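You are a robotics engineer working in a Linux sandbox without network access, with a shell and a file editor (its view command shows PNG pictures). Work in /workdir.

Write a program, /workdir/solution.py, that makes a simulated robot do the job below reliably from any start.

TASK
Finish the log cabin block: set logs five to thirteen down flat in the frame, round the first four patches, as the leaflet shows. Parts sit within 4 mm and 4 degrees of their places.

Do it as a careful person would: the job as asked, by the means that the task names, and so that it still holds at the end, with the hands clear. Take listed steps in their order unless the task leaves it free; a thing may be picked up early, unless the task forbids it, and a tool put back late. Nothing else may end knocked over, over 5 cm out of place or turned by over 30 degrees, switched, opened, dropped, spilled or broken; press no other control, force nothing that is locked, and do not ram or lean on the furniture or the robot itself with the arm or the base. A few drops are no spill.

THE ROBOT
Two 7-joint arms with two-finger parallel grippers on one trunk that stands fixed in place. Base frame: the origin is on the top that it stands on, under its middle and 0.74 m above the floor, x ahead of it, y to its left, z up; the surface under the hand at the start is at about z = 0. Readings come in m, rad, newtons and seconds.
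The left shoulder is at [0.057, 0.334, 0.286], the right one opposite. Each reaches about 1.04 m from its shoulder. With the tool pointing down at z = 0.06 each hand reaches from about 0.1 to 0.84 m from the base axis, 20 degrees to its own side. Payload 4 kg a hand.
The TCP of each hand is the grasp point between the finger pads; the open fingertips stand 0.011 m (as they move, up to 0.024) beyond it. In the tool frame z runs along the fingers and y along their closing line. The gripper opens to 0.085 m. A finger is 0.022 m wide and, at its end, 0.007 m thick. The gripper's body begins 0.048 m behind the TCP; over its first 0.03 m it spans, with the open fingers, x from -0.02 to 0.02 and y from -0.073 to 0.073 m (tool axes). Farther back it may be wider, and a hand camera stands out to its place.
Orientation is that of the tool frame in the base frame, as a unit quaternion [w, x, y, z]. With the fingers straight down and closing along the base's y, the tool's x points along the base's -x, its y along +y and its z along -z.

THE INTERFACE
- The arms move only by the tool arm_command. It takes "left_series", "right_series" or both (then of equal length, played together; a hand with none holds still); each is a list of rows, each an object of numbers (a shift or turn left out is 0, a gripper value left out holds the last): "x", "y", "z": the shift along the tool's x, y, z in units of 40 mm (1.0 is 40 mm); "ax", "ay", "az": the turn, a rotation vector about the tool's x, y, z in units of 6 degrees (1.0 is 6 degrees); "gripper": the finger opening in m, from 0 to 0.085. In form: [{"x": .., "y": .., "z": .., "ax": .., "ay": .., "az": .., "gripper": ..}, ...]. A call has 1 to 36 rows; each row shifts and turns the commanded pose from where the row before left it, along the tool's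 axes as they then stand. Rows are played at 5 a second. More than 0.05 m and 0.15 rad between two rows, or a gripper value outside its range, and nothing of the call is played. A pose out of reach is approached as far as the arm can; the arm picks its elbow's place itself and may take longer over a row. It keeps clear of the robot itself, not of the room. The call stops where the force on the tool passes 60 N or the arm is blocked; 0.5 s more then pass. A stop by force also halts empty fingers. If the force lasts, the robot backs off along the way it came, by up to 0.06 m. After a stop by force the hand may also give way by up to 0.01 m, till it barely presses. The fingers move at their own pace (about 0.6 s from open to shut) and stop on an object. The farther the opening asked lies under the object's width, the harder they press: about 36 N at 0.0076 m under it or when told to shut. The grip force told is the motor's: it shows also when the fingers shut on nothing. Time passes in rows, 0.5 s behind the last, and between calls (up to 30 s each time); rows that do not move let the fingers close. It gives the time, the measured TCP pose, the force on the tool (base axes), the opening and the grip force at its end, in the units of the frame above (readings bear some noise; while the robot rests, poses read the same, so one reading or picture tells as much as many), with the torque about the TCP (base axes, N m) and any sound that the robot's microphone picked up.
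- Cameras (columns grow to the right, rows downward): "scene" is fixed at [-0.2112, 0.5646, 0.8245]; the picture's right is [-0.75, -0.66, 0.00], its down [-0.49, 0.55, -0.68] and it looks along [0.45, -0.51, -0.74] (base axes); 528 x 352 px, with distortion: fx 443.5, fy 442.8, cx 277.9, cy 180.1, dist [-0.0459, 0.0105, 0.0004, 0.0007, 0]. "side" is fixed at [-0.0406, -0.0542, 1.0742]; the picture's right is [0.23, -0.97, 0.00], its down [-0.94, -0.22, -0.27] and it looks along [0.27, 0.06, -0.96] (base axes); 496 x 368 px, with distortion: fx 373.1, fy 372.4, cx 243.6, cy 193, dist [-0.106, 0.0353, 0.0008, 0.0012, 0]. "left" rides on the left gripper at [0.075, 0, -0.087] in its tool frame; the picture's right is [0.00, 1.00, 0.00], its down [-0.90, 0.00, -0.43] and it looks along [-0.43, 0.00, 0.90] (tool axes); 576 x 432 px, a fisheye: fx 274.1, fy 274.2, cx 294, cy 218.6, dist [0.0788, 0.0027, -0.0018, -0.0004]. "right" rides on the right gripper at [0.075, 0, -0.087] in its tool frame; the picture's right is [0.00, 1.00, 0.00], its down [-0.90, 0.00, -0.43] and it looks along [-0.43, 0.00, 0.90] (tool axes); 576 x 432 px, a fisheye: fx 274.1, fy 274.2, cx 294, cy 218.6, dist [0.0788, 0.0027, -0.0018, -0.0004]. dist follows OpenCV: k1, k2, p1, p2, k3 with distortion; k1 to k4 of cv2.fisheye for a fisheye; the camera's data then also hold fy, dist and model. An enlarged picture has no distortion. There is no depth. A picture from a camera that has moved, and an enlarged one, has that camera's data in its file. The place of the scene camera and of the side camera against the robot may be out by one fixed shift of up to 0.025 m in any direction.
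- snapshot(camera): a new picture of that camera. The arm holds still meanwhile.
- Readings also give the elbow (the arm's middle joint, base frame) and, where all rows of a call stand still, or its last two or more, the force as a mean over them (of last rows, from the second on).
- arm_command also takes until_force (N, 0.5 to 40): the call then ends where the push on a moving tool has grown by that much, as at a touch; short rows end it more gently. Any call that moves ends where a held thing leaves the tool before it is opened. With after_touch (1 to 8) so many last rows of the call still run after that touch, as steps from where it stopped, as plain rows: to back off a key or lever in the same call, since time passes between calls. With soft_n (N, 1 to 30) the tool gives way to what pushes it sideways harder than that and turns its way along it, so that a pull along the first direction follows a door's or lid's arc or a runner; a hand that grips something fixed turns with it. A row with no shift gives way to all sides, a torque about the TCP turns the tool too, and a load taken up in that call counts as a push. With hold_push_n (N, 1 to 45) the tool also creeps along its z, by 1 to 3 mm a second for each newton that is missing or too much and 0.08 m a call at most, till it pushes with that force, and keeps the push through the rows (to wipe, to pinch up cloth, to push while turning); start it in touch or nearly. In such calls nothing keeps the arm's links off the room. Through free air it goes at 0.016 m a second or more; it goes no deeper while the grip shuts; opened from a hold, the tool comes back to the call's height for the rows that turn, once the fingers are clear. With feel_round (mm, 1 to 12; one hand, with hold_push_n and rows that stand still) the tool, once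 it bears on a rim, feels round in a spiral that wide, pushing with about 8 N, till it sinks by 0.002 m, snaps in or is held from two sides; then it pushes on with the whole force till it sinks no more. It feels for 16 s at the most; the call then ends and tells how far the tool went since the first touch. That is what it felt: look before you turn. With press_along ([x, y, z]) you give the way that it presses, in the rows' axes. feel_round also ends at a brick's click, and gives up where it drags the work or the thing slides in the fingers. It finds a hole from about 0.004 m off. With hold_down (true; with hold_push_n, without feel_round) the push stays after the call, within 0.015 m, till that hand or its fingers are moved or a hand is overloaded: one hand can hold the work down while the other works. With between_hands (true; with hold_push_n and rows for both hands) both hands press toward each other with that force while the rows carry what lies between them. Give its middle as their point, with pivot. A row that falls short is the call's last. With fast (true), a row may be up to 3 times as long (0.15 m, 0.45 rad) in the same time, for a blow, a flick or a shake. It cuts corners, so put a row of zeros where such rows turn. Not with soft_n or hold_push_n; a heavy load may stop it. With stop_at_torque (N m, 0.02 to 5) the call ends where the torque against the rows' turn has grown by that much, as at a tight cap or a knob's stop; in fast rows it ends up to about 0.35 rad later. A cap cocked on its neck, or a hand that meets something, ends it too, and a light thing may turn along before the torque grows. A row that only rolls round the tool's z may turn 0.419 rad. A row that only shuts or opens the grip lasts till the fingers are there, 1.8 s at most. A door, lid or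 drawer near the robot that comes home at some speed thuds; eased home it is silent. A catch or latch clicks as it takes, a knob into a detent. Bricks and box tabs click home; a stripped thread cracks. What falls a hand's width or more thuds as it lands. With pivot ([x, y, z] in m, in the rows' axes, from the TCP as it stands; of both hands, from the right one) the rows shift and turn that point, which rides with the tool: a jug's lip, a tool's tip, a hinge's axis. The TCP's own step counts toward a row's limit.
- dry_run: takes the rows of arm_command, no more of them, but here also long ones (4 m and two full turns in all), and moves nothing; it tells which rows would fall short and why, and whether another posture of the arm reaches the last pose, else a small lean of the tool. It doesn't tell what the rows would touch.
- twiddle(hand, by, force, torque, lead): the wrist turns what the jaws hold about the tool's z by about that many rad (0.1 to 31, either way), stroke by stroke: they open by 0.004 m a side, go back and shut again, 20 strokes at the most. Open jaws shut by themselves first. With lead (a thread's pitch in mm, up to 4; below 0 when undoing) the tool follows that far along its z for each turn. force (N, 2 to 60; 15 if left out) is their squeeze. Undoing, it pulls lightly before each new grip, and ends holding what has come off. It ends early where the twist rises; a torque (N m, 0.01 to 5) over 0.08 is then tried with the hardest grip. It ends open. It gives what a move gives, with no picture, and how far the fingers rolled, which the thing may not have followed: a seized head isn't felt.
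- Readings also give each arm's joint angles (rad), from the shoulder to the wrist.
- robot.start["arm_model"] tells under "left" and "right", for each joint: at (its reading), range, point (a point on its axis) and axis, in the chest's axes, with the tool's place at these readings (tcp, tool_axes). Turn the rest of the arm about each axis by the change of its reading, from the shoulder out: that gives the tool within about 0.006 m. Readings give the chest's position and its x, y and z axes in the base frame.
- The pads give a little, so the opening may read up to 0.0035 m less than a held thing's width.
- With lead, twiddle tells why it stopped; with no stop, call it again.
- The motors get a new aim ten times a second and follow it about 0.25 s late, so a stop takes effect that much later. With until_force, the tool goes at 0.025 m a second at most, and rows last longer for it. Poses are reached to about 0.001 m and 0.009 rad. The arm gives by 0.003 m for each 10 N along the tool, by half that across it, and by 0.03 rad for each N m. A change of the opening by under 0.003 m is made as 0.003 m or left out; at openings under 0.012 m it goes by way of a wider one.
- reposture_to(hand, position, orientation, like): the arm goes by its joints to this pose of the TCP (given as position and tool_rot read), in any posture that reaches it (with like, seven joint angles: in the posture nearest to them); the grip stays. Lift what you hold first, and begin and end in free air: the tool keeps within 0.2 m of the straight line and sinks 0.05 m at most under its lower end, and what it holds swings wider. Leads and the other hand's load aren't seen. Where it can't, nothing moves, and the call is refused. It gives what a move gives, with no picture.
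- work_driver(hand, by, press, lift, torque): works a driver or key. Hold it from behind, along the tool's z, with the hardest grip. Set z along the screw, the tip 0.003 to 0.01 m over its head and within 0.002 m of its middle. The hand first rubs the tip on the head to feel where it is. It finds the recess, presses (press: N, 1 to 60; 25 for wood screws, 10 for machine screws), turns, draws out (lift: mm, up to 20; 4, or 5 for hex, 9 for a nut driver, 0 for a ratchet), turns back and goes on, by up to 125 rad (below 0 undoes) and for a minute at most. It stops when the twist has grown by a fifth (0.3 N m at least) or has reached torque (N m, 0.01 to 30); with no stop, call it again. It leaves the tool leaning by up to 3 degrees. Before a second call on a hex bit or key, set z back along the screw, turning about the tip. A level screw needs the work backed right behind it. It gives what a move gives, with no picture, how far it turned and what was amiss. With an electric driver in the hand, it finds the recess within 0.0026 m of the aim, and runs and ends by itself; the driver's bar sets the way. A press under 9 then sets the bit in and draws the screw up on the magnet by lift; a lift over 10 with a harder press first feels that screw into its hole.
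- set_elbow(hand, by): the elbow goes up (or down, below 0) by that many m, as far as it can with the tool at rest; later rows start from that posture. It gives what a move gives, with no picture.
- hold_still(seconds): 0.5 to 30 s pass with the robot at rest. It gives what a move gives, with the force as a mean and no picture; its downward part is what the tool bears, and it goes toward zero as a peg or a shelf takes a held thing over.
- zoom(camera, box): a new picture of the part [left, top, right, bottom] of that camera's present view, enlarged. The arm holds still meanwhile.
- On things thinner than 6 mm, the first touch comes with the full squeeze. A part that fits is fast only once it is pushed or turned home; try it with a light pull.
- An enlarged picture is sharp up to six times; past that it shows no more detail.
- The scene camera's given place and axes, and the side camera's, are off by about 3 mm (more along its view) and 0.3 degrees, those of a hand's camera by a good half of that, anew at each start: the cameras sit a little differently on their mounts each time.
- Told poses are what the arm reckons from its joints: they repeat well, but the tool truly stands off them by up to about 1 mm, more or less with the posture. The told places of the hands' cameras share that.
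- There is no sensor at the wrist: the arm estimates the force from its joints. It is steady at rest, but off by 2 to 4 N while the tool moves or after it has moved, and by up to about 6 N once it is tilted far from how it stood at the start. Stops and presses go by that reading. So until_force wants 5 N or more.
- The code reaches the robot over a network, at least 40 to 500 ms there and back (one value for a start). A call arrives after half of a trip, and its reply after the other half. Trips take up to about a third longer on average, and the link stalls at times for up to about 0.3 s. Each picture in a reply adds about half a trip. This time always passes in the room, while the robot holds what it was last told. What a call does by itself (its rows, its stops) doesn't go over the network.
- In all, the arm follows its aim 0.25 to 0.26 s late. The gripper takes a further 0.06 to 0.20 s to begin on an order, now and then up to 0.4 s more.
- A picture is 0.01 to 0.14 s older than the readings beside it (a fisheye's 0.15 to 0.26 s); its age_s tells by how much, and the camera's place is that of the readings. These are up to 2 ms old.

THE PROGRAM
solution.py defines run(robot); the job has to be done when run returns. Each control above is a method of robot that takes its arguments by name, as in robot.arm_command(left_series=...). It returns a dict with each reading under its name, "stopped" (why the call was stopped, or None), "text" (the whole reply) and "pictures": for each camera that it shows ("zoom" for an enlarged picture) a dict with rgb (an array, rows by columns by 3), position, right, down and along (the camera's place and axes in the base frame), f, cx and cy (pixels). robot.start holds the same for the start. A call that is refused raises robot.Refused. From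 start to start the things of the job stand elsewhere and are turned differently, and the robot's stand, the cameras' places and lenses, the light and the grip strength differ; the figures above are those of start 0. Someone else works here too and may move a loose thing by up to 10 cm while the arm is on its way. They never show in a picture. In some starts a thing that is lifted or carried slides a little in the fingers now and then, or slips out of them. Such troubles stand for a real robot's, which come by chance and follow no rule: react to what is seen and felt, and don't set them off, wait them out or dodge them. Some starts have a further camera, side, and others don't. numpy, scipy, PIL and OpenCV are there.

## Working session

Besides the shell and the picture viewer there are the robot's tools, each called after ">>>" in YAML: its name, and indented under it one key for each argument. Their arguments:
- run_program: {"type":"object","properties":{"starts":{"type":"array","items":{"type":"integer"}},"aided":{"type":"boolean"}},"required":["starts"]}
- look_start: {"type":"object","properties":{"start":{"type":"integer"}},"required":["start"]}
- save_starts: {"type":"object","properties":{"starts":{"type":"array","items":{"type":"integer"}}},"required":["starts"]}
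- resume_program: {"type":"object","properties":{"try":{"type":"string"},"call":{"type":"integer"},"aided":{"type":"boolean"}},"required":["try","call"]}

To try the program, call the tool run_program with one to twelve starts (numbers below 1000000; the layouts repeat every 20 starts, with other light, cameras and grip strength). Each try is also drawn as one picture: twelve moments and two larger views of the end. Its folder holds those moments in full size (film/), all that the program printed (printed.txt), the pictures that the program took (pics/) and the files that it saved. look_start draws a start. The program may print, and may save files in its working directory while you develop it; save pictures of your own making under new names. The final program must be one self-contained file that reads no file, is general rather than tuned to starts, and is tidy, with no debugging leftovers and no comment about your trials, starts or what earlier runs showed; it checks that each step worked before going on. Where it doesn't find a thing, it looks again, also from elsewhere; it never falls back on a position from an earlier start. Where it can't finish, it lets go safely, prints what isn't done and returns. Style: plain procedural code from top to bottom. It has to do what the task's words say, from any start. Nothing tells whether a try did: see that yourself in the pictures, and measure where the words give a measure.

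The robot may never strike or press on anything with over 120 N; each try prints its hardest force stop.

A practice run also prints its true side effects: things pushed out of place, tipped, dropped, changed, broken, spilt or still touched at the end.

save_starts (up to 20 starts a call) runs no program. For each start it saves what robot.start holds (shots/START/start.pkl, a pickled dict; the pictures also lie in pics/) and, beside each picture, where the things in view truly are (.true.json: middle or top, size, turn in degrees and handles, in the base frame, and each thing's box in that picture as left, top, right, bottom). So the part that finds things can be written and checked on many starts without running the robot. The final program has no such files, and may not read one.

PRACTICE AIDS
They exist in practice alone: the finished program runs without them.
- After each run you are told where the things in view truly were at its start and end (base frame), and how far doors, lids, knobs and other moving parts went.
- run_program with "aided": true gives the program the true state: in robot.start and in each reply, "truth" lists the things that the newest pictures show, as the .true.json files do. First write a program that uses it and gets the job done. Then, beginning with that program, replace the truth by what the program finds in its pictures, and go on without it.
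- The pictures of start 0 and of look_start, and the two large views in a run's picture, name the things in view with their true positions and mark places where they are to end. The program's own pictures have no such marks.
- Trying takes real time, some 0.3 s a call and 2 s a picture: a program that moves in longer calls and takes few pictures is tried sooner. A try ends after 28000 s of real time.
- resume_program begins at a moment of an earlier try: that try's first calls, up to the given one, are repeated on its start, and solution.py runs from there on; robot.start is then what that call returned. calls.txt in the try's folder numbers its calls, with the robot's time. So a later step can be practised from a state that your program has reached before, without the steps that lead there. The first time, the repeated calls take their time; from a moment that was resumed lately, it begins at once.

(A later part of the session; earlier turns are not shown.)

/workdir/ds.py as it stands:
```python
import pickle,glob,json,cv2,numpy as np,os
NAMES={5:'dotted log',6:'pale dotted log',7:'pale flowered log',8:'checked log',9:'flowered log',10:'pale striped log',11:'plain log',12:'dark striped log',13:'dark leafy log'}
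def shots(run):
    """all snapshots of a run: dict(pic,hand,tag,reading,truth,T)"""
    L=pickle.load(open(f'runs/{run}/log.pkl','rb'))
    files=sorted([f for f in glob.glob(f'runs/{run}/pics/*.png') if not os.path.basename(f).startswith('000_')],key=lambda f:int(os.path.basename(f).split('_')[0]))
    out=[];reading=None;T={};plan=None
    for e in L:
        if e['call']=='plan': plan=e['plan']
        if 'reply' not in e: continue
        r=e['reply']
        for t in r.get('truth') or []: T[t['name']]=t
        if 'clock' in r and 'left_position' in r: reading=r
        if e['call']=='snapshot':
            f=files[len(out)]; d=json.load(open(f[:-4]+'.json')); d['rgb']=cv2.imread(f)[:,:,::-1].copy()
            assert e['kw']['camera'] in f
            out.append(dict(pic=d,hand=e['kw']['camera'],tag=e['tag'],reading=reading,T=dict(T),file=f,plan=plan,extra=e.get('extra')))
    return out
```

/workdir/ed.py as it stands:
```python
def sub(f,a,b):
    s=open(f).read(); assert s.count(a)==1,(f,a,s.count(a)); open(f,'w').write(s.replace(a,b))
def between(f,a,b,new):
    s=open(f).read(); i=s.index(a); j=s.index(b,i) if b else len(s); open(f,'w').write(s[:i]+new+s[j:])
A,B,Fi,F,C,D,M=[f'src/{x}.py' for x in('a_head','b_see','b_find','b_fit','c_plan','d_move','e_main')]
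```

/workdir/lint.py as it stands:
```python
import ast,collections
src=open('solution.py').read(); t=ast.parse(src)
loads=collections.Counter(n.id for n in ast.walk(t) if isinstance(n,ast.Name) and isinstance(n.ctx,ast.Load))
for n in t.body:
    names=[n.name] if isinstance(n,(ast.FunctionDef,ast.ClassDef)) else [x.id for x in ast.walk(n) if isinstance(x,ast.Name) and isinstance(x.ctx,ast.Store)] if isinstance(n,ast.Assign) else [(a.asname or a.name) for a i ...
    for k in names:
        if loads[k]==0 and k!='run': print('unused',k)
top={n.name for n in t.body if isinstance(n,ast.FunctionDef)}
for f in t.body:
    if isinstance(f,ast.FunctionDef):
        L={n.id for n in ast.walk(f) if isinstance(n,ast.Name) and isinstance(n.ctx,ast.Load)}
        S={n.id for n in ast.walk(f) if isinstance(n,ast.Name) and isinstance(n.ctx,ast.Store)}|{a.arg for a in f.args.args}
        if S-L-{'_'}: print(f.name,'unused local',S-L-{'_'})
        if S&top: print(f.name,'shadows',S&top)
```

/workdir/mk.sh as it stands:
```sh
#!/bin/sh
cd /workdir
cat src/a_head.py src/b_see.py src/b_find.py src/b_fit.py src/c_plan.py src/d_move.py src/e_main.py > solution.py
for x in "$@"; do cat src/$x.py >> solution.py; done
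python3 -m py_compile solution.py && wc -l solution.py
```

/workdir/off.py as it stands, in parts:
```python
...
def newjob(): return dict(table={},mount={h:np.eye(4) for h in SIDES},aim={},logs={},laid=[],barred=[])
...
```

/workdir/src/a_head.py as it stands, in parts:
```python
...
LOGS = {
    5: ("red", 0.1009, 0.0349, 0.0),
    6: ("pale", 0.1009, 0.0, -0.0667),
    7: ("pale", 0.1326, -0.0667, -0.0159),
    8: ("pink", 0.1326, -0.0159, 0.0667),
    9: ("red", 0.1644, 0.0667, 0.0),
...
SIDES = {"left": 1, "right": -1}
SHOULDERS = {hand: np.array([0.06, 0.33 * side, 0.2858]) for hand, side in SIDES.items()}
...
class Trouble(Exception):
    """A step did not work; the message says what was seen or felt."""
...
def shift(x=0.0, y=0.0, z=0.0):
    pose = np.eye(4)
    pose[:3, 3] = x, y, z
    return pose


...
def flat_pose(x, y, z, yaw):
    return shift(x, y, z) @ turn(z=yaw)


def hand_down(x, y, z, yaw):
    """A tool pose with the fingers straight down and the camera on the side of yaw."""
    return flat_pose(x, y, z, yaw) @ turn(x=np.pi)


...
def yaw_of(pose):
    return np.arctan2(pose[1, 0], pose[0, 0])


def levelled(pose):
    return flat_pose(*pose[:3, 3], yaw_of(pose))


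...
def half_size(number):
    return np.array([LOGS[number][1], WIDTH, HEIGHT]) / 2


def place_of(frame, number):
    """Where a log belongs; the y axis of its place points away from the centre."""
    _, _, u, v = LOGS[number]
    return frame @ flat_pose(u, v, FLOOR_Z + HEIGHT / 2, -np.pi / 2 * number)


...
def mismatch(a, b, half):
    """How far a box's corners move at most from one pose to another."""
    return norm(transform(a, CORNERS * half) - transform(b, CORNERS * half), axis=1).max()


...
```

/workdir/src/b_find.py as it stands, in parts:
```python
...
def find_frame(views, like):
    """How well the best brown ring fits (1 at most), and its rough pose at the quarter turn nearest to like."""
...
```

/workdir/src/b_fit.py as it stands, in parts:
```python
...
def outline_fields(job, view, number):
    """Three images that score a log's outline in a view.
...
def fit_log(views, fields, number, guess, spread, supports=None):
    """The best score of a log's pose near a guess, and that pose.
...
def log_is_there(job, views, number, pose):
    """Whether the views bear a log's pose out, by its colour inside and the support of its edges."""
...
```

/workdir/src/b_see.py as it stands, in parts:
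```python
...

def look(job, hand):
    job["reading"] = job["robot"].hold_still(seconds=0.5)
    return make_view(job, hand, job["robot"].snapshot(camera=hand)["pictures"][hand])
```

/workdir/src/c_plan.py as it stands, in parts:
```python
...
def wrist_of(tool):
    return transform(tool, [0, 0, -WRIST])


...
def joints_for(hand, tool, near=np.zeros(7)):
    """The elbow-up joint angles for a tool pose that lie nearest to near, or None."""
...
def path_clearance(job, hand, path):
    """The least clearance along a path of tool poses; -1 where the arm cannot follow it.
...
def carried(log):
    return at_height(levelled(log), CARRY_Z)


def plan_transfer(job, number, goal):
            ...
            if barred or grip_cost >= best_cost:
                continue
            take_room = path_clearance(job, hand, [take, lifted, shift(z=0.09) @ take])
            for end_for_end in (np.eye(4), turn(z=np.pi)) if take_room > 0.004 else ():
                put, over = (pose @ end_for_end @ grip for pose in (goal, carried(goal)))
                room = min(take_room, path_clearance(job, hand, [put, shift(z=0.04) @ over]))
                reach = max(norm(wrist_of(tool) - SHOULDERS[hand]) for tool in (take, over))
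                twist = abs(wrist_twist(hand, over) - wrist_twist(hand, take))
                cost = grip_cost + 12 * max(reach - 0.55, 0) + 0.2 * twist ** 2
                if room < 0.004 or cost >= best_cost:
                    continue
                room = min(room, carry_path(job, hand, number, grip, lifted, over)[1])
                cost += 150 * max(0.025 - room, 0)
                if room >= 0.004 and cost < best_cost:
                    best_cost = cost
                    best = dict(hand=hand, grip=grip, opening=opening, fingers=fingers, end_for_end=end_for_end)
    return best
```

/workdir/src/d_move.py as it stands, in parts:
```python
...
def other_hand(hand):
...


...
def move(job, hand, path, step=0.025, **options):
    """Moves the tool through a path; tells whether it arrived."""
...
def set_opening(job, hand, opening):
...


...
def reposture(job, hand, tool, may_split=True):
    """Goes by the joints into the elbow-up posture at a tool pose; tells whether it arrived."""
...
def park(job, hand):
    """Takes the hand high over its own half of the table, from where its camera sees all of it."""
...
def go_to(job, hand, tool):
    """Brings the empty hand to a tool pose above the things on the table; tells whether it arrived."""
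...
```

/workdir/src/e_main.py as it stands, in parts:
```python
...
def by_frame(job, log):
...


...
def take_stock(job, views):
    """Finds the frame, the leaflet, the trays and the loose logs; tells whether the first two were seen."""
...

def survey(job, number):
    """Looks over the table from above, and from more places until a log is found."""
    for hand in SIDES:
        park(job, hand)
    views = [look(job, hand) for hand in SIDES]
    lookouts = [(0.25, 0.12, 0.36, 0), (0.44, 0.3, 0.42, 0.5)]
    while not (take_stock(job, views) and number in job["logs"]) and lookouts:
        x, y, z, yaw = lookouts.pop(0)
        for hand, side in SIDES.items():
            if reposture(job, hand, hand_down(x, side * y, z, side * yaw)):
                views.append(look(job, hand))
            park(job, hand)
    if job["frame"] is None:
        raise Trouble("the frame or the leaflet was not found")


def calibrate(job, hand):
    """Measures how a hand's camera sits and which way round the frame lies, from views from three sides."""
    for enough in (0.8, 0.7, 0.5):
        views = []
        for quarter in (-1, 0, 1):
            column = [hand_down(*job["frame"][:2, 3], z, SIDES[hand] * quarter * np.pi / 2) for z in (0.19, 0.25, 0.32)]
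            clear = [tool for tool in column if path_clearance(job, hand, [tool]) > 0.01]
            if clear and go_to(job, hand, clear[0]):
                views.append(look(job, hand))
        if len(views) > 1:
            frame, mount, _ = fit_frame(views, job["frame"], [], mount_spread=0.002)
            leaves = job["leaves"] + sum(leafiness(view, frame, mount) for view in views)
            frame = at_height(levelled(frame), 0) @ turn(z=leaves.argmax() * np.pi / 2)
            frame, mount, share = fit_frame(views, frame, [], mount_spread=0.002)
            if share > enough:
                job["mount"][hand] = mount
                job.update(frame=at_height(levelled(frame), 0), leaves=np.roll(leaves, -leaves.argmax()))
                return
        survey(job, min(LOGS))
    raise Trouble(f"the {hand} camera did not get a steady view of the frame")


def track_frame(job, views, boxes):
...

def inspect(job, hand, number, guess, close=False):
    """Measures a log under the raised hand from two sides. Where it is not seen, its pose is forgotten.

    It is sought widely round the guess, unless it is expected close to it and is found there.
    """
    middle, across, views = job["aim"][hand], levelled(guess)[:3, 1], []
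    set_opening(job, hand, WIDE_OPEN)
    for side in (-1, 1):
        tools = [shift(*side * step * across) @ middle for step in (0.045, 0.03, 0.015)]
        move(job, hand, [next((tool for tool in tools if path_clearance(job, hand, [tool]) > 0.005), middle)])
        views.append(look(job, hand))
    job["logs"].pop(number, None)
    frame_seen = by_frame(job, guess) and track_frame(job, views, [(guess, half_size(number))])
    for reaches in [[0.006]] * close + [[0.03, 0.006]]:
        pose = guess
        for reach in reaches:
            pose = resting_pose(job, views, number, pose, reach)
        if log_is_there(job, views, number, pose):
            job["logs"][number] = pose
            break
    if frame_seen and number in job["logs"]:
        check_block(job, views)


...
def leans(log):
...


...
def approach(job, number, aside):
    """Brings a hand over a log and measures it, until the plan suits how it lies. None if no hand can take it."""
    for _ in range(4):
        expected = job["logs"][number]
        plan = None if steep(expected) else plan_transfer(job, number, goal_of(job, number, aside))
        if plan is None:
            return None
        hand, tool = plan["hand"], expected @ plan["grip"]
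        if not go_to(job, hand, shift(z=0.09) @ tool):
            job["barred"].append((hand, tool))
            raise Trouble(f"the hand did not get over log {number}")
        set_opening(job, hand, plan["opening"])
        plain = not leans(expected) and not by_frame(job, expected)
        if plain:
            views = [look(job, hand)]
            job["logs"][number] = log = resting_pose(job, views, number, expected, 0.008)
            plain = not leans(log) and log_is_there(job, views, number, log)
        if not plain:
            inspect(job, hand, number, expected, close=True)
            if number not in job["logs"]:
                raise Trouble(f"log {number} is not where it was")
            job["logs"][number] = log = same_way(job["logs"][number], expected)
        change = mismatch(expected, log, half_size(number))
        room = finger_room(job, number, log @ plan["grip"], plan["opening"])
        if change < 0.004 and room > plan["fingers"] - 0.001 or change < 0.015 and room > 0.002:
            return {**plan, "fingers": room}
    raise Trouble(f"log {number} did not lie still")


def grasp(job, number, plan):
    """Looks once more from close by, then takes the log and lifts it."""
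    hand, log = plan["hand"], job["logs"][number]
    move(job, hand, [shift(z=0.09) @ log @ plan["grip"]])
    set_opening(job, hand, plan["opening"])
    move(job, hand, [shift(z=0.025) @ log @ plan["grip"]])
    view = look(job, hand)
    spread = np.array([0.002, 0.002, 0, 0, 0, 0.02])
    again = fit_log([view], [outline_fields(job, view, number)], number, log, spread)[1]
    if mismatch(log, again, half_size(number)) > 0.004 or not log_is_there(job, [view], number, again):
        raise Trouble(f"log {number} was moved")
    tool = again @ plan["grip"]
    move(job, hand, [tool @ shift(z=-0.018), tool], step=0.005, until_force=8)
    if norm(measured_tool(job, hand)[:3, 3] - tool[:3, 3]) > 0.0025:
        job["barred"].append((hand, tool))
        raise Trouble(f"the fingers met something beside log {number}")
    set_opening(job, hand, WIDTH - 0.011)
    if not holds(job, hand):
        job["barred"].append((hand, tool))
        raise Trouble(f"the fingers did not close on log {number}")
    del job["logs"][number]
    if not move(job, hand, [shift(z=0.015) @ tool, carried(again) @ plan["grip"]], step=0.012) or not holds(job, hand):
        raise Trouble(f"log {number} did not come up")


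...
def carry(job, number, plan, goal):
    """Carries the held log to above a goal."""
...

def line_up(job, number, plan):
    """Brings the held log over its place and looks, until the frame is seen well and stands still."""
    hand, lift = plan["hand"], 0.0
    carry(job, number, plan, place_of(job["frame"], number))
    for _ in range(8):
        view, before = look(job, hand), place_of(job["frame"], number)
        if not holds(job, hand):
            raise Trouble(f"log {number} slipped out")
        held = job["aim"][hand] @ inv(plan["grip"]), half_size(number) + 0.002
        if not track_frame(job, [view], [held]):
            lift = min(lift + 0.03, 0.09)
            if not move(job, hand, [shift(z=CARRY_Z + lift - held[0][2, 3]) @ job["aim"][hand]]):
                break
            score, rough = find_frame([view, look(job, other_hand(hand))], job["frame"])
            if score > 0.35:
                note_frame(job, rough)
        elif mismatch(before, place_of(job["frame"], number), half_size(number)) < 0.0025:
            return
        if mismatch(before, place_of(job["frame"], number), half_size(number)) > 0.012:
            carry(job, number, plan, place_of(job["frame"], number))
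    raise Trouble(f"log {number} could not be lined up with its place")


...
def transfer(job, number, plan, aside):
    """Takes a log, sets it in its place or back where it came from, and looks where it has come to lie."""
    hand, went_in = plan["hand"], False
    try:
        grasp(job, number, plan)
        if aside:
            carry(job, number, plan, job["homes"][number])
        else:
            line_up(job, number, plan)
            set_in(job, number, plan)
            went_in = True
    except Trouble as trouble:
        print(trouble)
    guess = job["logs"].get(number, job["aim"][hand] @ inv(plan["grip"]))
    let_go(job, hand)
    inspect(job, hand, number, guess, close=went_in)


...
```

>>> save_starts:
  starts: [320,321,322,323,324,325,326,327,328,329,330,331,332,333,334,335,336,337,338,339]

```text
shots/320: start.pkl, pics/000_scene.true.json, pics/000_right.true.json, pics/000_left.true.json, pics/000_side.true.json
shots/321: start.pkl, pics/000_scene.true.json, pics/000_right.true.json, pics/000_left.true.json, pics/000_side.true.json
shots/322: start.pkl, pics/000_scene.true.json, pics/000_right.true.json, pics/000_left.true.json, pics/000_side.true.json
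shots/323: start.pkl, pics/000_scene.true.json, pics/000_right.true.json, pics/000_left.true.json, pics/000_side.true.json
shots/324: start.pkl, pics/000_scene.true.json, pics/000_right.true.json, pics/000_left.true.json, pics/000_side.true.json
shots/325: start.pkl, pics/000_scene.true.json, pics/000_right.true.json, pics/000_left.true.json, pics/000_side.true.json
shots/326: start.pkl, pics/000_scene.true.json, pics/000_right.true.json, pics/000_left.true.json, pics/000_side.true.json
shots/327: start.pkl, pics/000_scene.true.json, pics/000_right.true.json, pics/000_left.true.json, pics/000_side.true.json
shots/328: start.pkl, pics/000_scene.true.json, pics/000_right.true.json, pics/000_left.true.json, pics/000_side.true.json
shots/329: start.pkl, pics/000_scene.true.json, pics/000_right.true.json, pics/000_left.true.json, pics/000_side.true.json
shots/330: start.pkl, pics/000_scene.true.json, pics/000_right.true.json, pics/000_left.true.json, pics/000_side.true.json
shots/331: start.pkl, pics/000_scene.true.json, pics/000_right.true.json, pics/000_left.true.json, pics/000_side.true.json
shots/332: start.pkl, pics/000_scene.true.json, pics/000_right.true.json, pics/000_left.true.json, pics/000_side.true.json
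shots/333: start.pkl, pics/000_scene.true.json, pics/000_right.true.json, pics/000_left.true.json, pics/000_side.true.json
shots/334: start.pkl, pics/000_scene.true.json, pics/000_right.true.json, pics/000_left.true.json, pics/000_side.true.json
shots/335: start.pkl, pics/000_scene.true.json, pics/000_right.true.json, pics/000_left.true.json, pics/000_side.true.json
shots/336: start.pkl, pics/000_scene.true.json, pics/000_right.true.json, pics/000_left.true.json, pics/000_side.true.json
shots/337: start.pkl, pics/000_scene.true.json, pics/000_right.true.json, pics/000_left.true.json, pics/000_side.true.json
shots/338: start.pkl, pics/000_scene.true.json, pics/000_right.true.json, pics/000_left.true.json, pics/000_side.true.json
shots/339: start.pkl, pics/000_scene.true.json, pics/000_right.true.json, pics/000_left.true.json, pics/000_side.true.json
```

>>> save_starts:
  starts: [340,341,342,343,344,345,346,347,348,349,350,351,352,353,354,355,356,357,358,359]

```text
shots/340: start.pkl, pics/000_scene.true.json, pics/000_right.true.json, pics/000_left.true.json, pics/000_side.true.json
shots/341: start.pkl, pics/000_scene.true.json, pics/000_right.true.json, pics/000_left.true.json, pics/000_side.true.json
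shots/342: start.pkl, pics/000_scene.true.json, pics/000_right.true.json, pics/000_left.true.json, pics/000_side.true.json
shots/343: start.pkl, pics/000_scene.true.json, pics/000_right.true.json, pics/000_left.true.json, pics/000_side.true.json
shots/344: start.pkl, pics/000_scene.true.json, pics/000_right.true.json, pics/000_left.true.json, pics/000_side.true.json
shots/345: start.pkl, pics/000_scene.true.json, pics/000_right.true.json, pics/000_left.true.json, pics/000_side.true.json
shots/346: start.pkl, pics/000_scene.true.json, pics/000_right.true.json, pics/000_left.true.json, pics/000_side.true.json
shots/347: start.pkl, pics/000_scene.true.json, pics/000_right.true.json, pics/000_left.true.json, pics/000_side.true.json
shots/348: start.pkl, pics/000_scene.true.json, pics/000_right.true.json, pics/000_left.true.json, pics/000_side.true.json
shots/349: start.pkl, pics/000_scene.true.json, pics/000_right.true.json, pics/000_left.true.json, pics/000_side.true.json
shots/350: start.pkl, pics/000_scene.true.json, pics/000_right.true.json, pics/000_left.true.json, pics/000_side.true.json
shots/351: start.pkl, pics/000_scene.true.json, pics/000_right.true.json, pics/000_left.true.json, pics/000_side.true.json
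shots/352: start.pkl, pics/000_scene.true.json, pics/000_right.true.json, pics/000_left.true.json, pics/000_side.true.json
shots/353: start.pkl, pics/000_scene.true.json, pics/000_right.true.json, pics/000_left.true.json, pics/000_side.true.json
shots/354: start.pkl, pics/000_scene.true.json, pics/000_right.true.json, pics/000_left.true.json, pics/000_side.true.json
shots/355: start.pkl, pics/000_scene.true.json, pics/000_right.true.json, pics/000_left.true.json, pics/000_side.true.json
shots/356: start.pkl, pics/000_scene.true.json, pics/000_right.true.json, pics/000_left.true.json, pics/000_side.true.json
shots/357: start.pkl, pics/000_scene.true.json, pics/000_right.true.json, pics/000_left.true.json, pics/000_side.true.json
shots/358: start.pkl, pics/000_scene.true.json, pics/000_right.true.json, pics/000_left.true.json, pics/000_side.true.json
shots/359: start.pkl, pics/000_scene.true.json, pics/000_right.true.json, pics/000_left.true.json, pics/000_side.true.json
```

>>> save_starts:
  starts: [360,361,362,363,364,365,366,367,368,369,370,371,372,373,374,375,376,377,378,209]

```text
shots/360: start.pkl, pics/000_scene.true.json, pics/000_right.true.json, pics/000_left.true.json, pics/000_side.true.json
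shots/361: start.pkl, pics/000_scene.true.json, pics/000_right.true.json, pics/000_left.true.json, pics/000_side.true.json
shots/362: start.pkl, pics/000_scene.true.json, pics/000_right.true.json, pics/000_left.true.json, pics/000_side.true.json
shots/363: start.pkl, pics/000_scene.true.json, pics/000_right.true.json, pics/000_left.true.json, pics/000_side.true.json
shots/364: start.pkl, pics/000_scene.true.json, pics/000_right.true.json, pics/000_left.true.json, pics/000_side.true.json
shots/365: start.pkl, pics/000_scene.true.json, pics/000_right.true.json, pics/000_left.true.json, pics/000_side.true.json
shots/366: start.pkl, pics/000_scene.true.json, pics/000_right.true.json, pics/000_left.true.json, pics/000_side.true.json
shots/367: start.pkl, pics/000_scene.true.json, pics/000_right.true.json, pics/000_left.true.json, pics/000_side.true.json
shots/368: start.pkl, pics/000_scene.true.json, pics/000_right.true.json, pics/000_left.true.json, pics/000_side.true.json
shots/369: start.pkl, pics/000_scene.true.json, pics/000_right.true.json, pics/000_left.true.json, pics/000_side.true.json
shots/370: start.pkl, pics/000_scene.true.json, pics/000_right.true.json, pics/000_left.true.json, pics/000_side.true.json
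shots/371: start.pkl, pics/000_scene.true.json, pics/000_right.true.json, pics/000_left.true.json, pics/000_side.true.json
shots/372: start.pkl, pics/000_scene.true.json, pics/000_right.true.json, pics/000_left.true.json, pics/000_side.true.json
shots/373: start.pkl, pics/000_scene.true.json, pics/000_right.true.json, pics/000_left.true.json, pics/000_side.true.json
shots/374: start.pkl, pics/000_scene.true.json, pics/000_right.true.json, pics/000_left.true.json, pics/000_side.true.json
shots/375: start.pkl, pics/000_scene.true.json, pics/000_right.true.json, pics/000_left.true.json, pics/000_side.true.json
shots/376: start.pkl, pics/000_scene.true.json, pics/000_right.true.json, pics/000_left.true.json, pics/000_side.true.json
shots/377: start.pkl, pics/000_scene.true.json, pics/000_right.true.json, pics/000_left.true.json, pics/000_side.true.json
shots/378: start.pkl, pics/000_scene.true.json, pics/000_right.true.json, pics/000_left.true.json, pics/000_side.true.json
shots/209: start.pkl, pics/000_scene.true.json, pics/000_right.true.json, pics/000_left.true.json, pics/000_side.true.json
```

```bash
cd /workdir && cat > t52.py <<'E'
"""exposure of every start picture seen so far"""
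import glob,cv2,numpy as np,re
R={}
for f in glob.glob('shots/*/pics/000_*.png')+glob.glob('runs/*/pics/000_*.png'):
    s=int(re.search(r'(?:shots/|_start)(\d+)/',f).group(1)); cam=f.split('000_')[-1][:-4]
    if (s,cam) in R and 'runs' in f: continue
    im=cv2.imread(f); g=im[:300,60:-60] if cam in('left','right') else im
    R[s,cam]=np.median(g[...,1]),(g.min(axis=2)>245).mean()
print(len({s for s,_ in R}),'starts')
for cam in('left','right','scene','side'):
    L=sorted((v[0],round(v[1],2),s) for (s,c),v in R.items() if c==cam)
    print(cam,len(L),'low',[(int(m),s) for m,_,s in L[:4]],'median',L[len(L)//2][0],'high',[(int(m),float(w),s) for m,w,s in L[-7:]])
E
python3 t52.py
```

```text
167 starts
left 167 low [(103, 342), (108, 326), (110, 348), (119, 104)] median 145.0 high [(177, 0.01, 3), (178, 0.07, 62), (179, 0.17, 327), (180, 0.02, 0), (180, 0.09, 2), (181, 0.02, 64), (181, 0.14, 68)]
right 167 low [(96, 114), (107, 81), (107, 308), (108, 333)] median 135.0 high [(169, 0.13, 330), (170, 0.13, 16), (170, 0.16, 332), (173, 0.08, 306), (178, 0.14, 62), (179, 0.0, 64), (255, 0.67, 209)]
scene 167 low [(98, 341), (103, 73), (106, 45), (106, 104)] median 142.0 high [(164, 0.01, 362), (165, 0.0, 303), (165, 0.0, 339), (171, 0.0, 321), (171, 0.01, 317), (173, 0.02, 358), (186, 0.03, 58)]
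side 167 low [(101, 72), (104, 43), (104, 378), (109, 307)] median 132.0 high [(159, 0.01, 374), (163, 0.0, 68), (164, 0.05, 362), (167, 0.07, 103), (170, 0.07, 64), (172, 0.04, 303), (181, 0.06, 356)]
```

```bash
cd /workdir && rm -rf src_bak4 && cp -r src src_bak4 && python3 - <<'E'
from ed import *
sub(B,'''def look(job, hand):''','''def shows_enough(picture):
    """Whether a camera is of use: its picture is neither burnt out nor black."""
    return 25 < np.median(picture["rgb"][..., 1]) < 235


def look(job, hand):''')
sub(C,'''cost = grip_cost + 12 * max(reach - 0.55, 0) + 0.2 * twist ** 2''','''cost = grip_cost + 12 * max(reach - 0.55, 0) + 0.2 * twist ** 2 + 15 * (hand not in job["eyes"])''')
between(M,'def survey','def calibrate','''def look_from(job, x, outward, z, yaw):
    """The views from a place, mirrored for the right hand, of the hands that can see."""
    views = []
    for hand in job["eyes"]:
        if reposture(job, hand, hand_down(x, SIDES[hand] * outward, z, SIDES[hand] * yaw)):
            views.append(look(job, hand))
        park(job, hand)
    return views


def survey(job, number):
    """Looks over the table from above, and from more places until a log is found."""
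    for hand in SIDES:
        park(job, hand)
    views = [look(job, hand) for hand in job["eyes"]]
    if len(views) == 1:
        views += look_from(job, 0.36, -0.1, 0.4, 0)
    lookouts = [(0.25, 0.12, 0.36, 0), (0.44, 0.3, 0.42, 0.5)]
    while not (take_stock(job, views) and number in job["logs"]) and lookouts:
        views += look_from(job, *lookouts.pop(0))
    if job["frame"] is None:
        raise Trouble("the frame or the leaflet was not found")


''')
sub(M,'''def inspect(job, hand, number, guess, close=False):''','''def look_instead(job, blind, guess):
    """Takes a hand that cannot see out of the way, and brings the other as near over a place as it gets."""
    hand = other_hand(blind)
    park(job, blind)
    x, y, _ = guess[:3, 3] - SHOULDERS[hand]
    for short, side in itertools.product(np.arange(0, 0.41, 0.05), (-1, 1)):
        tool = flat_pose(*guess[:2, 3], 0, np.arctan2(y, x)) @ hand_down(-short, 0, 0.14 + short / 2, side * np.pi / 2)
        if norm(wrist_of(tool) - SHOULDERS[hand]) < 0.69 and path_clearance(job, hand, [tool]) > 0.015:
            if go_to(job, hand, tool):
                return hand
    raise Trouble(f"the {hand} camera did not get near enough")


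def inspect(job, hand, number, guess, close=False):''')
sub(M,'''    middle, across, views = job["aim"][hand], levelled(guess)[:3, 1], []
''','''    if hand not in job["eyes"]:
        hand = look_instead(job, hand, guess)
    middle, across, views = job["aim"][hand], levelled(guess)[:3, 1], []
''')
sub(M,'''plain = not leans(expected) and not by_frame(job, expected)''','''plain = hand in job["eyes"] and not leans(expected) and not by_frame(job, expected)''')
between(M,'''    """Looks once more from close by, then takes the log and lifts it."""''','''    move(job, hand, [tool @ shift(z=-0.018), tool]''','''    """Looks once more from close by, then takes the log and lifts it."""
    hand, log = plan["hand"], job["logs"][number]
    if not go_to(job, hand, shift(z=0.09) @ log @ plan["grip"]):
        raise Trouble(f"the hand did not get over log {number}")
    set_opening(job, hand, plan["opening"])
    move(job, hand, [shift(z=0.025) @ log @ plan["grip"]], until_force=12)
    if hand in job["eyes"]:
        view, spread = look(job, hand), np.array([0.002, 0.002, 0, 0, 0, 0.02])
        log = fit_log([view], [outline_fields(job, view, number)], number, log, spread)[1]
        if mismatch(job["logs"][number], log, half_size(number)) > 0.004 or not log_is_there(job, [view], number, log):
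            raise Trouble(f"log {number} was moved")
    tool = log @ plan["grip"]
''')
sub(M,'carried(again) @ plan["grip"]','carried(log) @ plan["grip"]')
sub(M,'''find_frame([view, look(job, other_hand(hand))], job["frame"])''','''find_frame([look(job, eye) for eye in job["eyes"]], job["frame"])''')
sub(M,'''    """Takes a log, sets it in its place or back where it came from, and looks where it has come to lie."""
''','''    """Takes a log, sets it in its place or back where it came from, and looks where it has come to lie.

    A hand that cannot see lays it on the middle of the block, for the other hand to take.
    """
''')
sub(M,'''        else:
            line_up(job, number, plan)
''','''        elif hand not in job["eyes"]:
            carry(job, number, plan, flat_pose(*job["frame"][:3, 3], yaw_of(place_of(job["frame"], number))))
        else:
            line_up(job, number, plan)
''')
sub(M,'''    try:
        survey(job, min(LOGS))
        for hand in SIDES:
''','''    job["eyes"] = [hand for hand in SIDES if shows_enough(robot.start["pictures"][hand])]
    try:
        survey(job, min(LOGS))
        for hand in job["eyes"]:
''')
E
cat > src/x_blind.py <<'E'


# test harness: the left camera counts as unusable unless the right one really is
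_ok=shows_enough; _run2=_run
def _run(robot):
    global shows_enough
    P=robot.start['pictures']
    if _ok(P['right']): shows_enough=lambda p: p is not P[BLIND]
    _run2(robot)
BLIND='left'
E
./mk.sh; awk 'length>120{print FILENAME": "FNR": "length}' src/[a-e]_*.py; python3 lint.py
python3 - <<'E'
from off import *
import glob
print(np.percentile([np.median(cv2.imread(f)[...,1]) for f in glob.glob('shots/*/pics/000_[lr]*.png')],[0,1,50,99,99.7,100]))
job=newjob()
for h,s in SIDES.items():
    t=hand_down(0.36,-0.1*s,0.4,0); print(h,joints_for(h,t),norm(wrist_of(t)-SHOULDERS[h]))
E
./mk.sh x_log x_blind
```

```text
1406 solution.py
[ 97.   106.39 134.   169.61 197.36 254.  ]
left [ 0.96  0.54  0.    0.83  0.    1.77 -0.96] 0.6741080699709803
right [ 0.96  0.54  0.    0.83  0.    1.77 -0.96] 0.6741080699709803
1453 solution.py
```

```bash
cd /workdir && ls && wc -l src/*.py && cat mk.sh && cat src/x_blind.py
```

```text
__pycache__
cases
cases.py
cv.py
ds.py
e1.py
e2.py
e3.py
e4.py
e5.py
e6.py
ed.py
ev.py
ev2.py
ev3.py
ev4.py
ex_base.py
fcases.pkl
fcases.py
fin.py
geo.npy
geo.py
kin.py
lg.py
lg2.py
lg3.py
lib.py
lint.py
logtones.pkl
mk.sh
mkjob.py
mont.py
o1
o2
off.py
pics
res0.pkl
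res1.pkl
resA.pkl
rr.sh
runs
sc.sh
sc0.pkl
sc1.pkl
shots
solution.py
src
src_bak1
src_bak2
src_bak3
src_bak4
start0
t.py
t1.py
t10.py
t11.py
t12.py
t13.py
t14.py
t15.py
t16.py
t17.py
t18.py
t19.py
t2.py
t20.py
t21.py
t22.py
t23.py
t24.py
t25.py
t26.py
t27.py
t28.py
t29.py
t3.py
t30.py
t31.py
t32.py
t33.py
t34.py
t35.py
t36.py
t37.py
t38.py
t39.py
t4.py
t40.py
t41.py
t42.py
t43.py
t44.py
t45.py
t46.py
t47.py
t48.py
t49.py
t5.py
t50.py
t51.py
t52.py
t6.py
t7.py
t8.py
t9.py
tab.py
tab.txt
tones.pkl
v
  169 src/a_head.py
  102 src/b_find.py
  230 src/b_fit.py
  129 src/b_see.py
  198 src/c_plan.py
  102 src/d_move.py
  476 src/e_main.py
  117 src/x_aided1.py
   10 src/x_blind.py
   32 src/x_drop.py
   24 src/x_exp.py
    4 src/x_job.py
   37 src/x_log.py
    8 src/x_res.py
 1638 total
#!/bin/sh
cd /workdir
cat src/a_head.py src/b_see.py src/b_find.py src/b_fit.py src/c_plan.py src/d_move.py src/e_main.py > solution.py
for x in "$@"; do cat src/$x.py >> solution.py; done
python3 -m py_compile solution.py && wc -l solution.py


# test harness: the left camera counts as unusable unless the right one really is
_ok=shows_enough; _run2=_run
def _run(robot):
    global shows_enough
    P=robot.start['pictures']
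    if _ok(P['right']): shows_enough=lambda p: p is not P[BLIND]
    _run2(robot)
BLIND='left'
```

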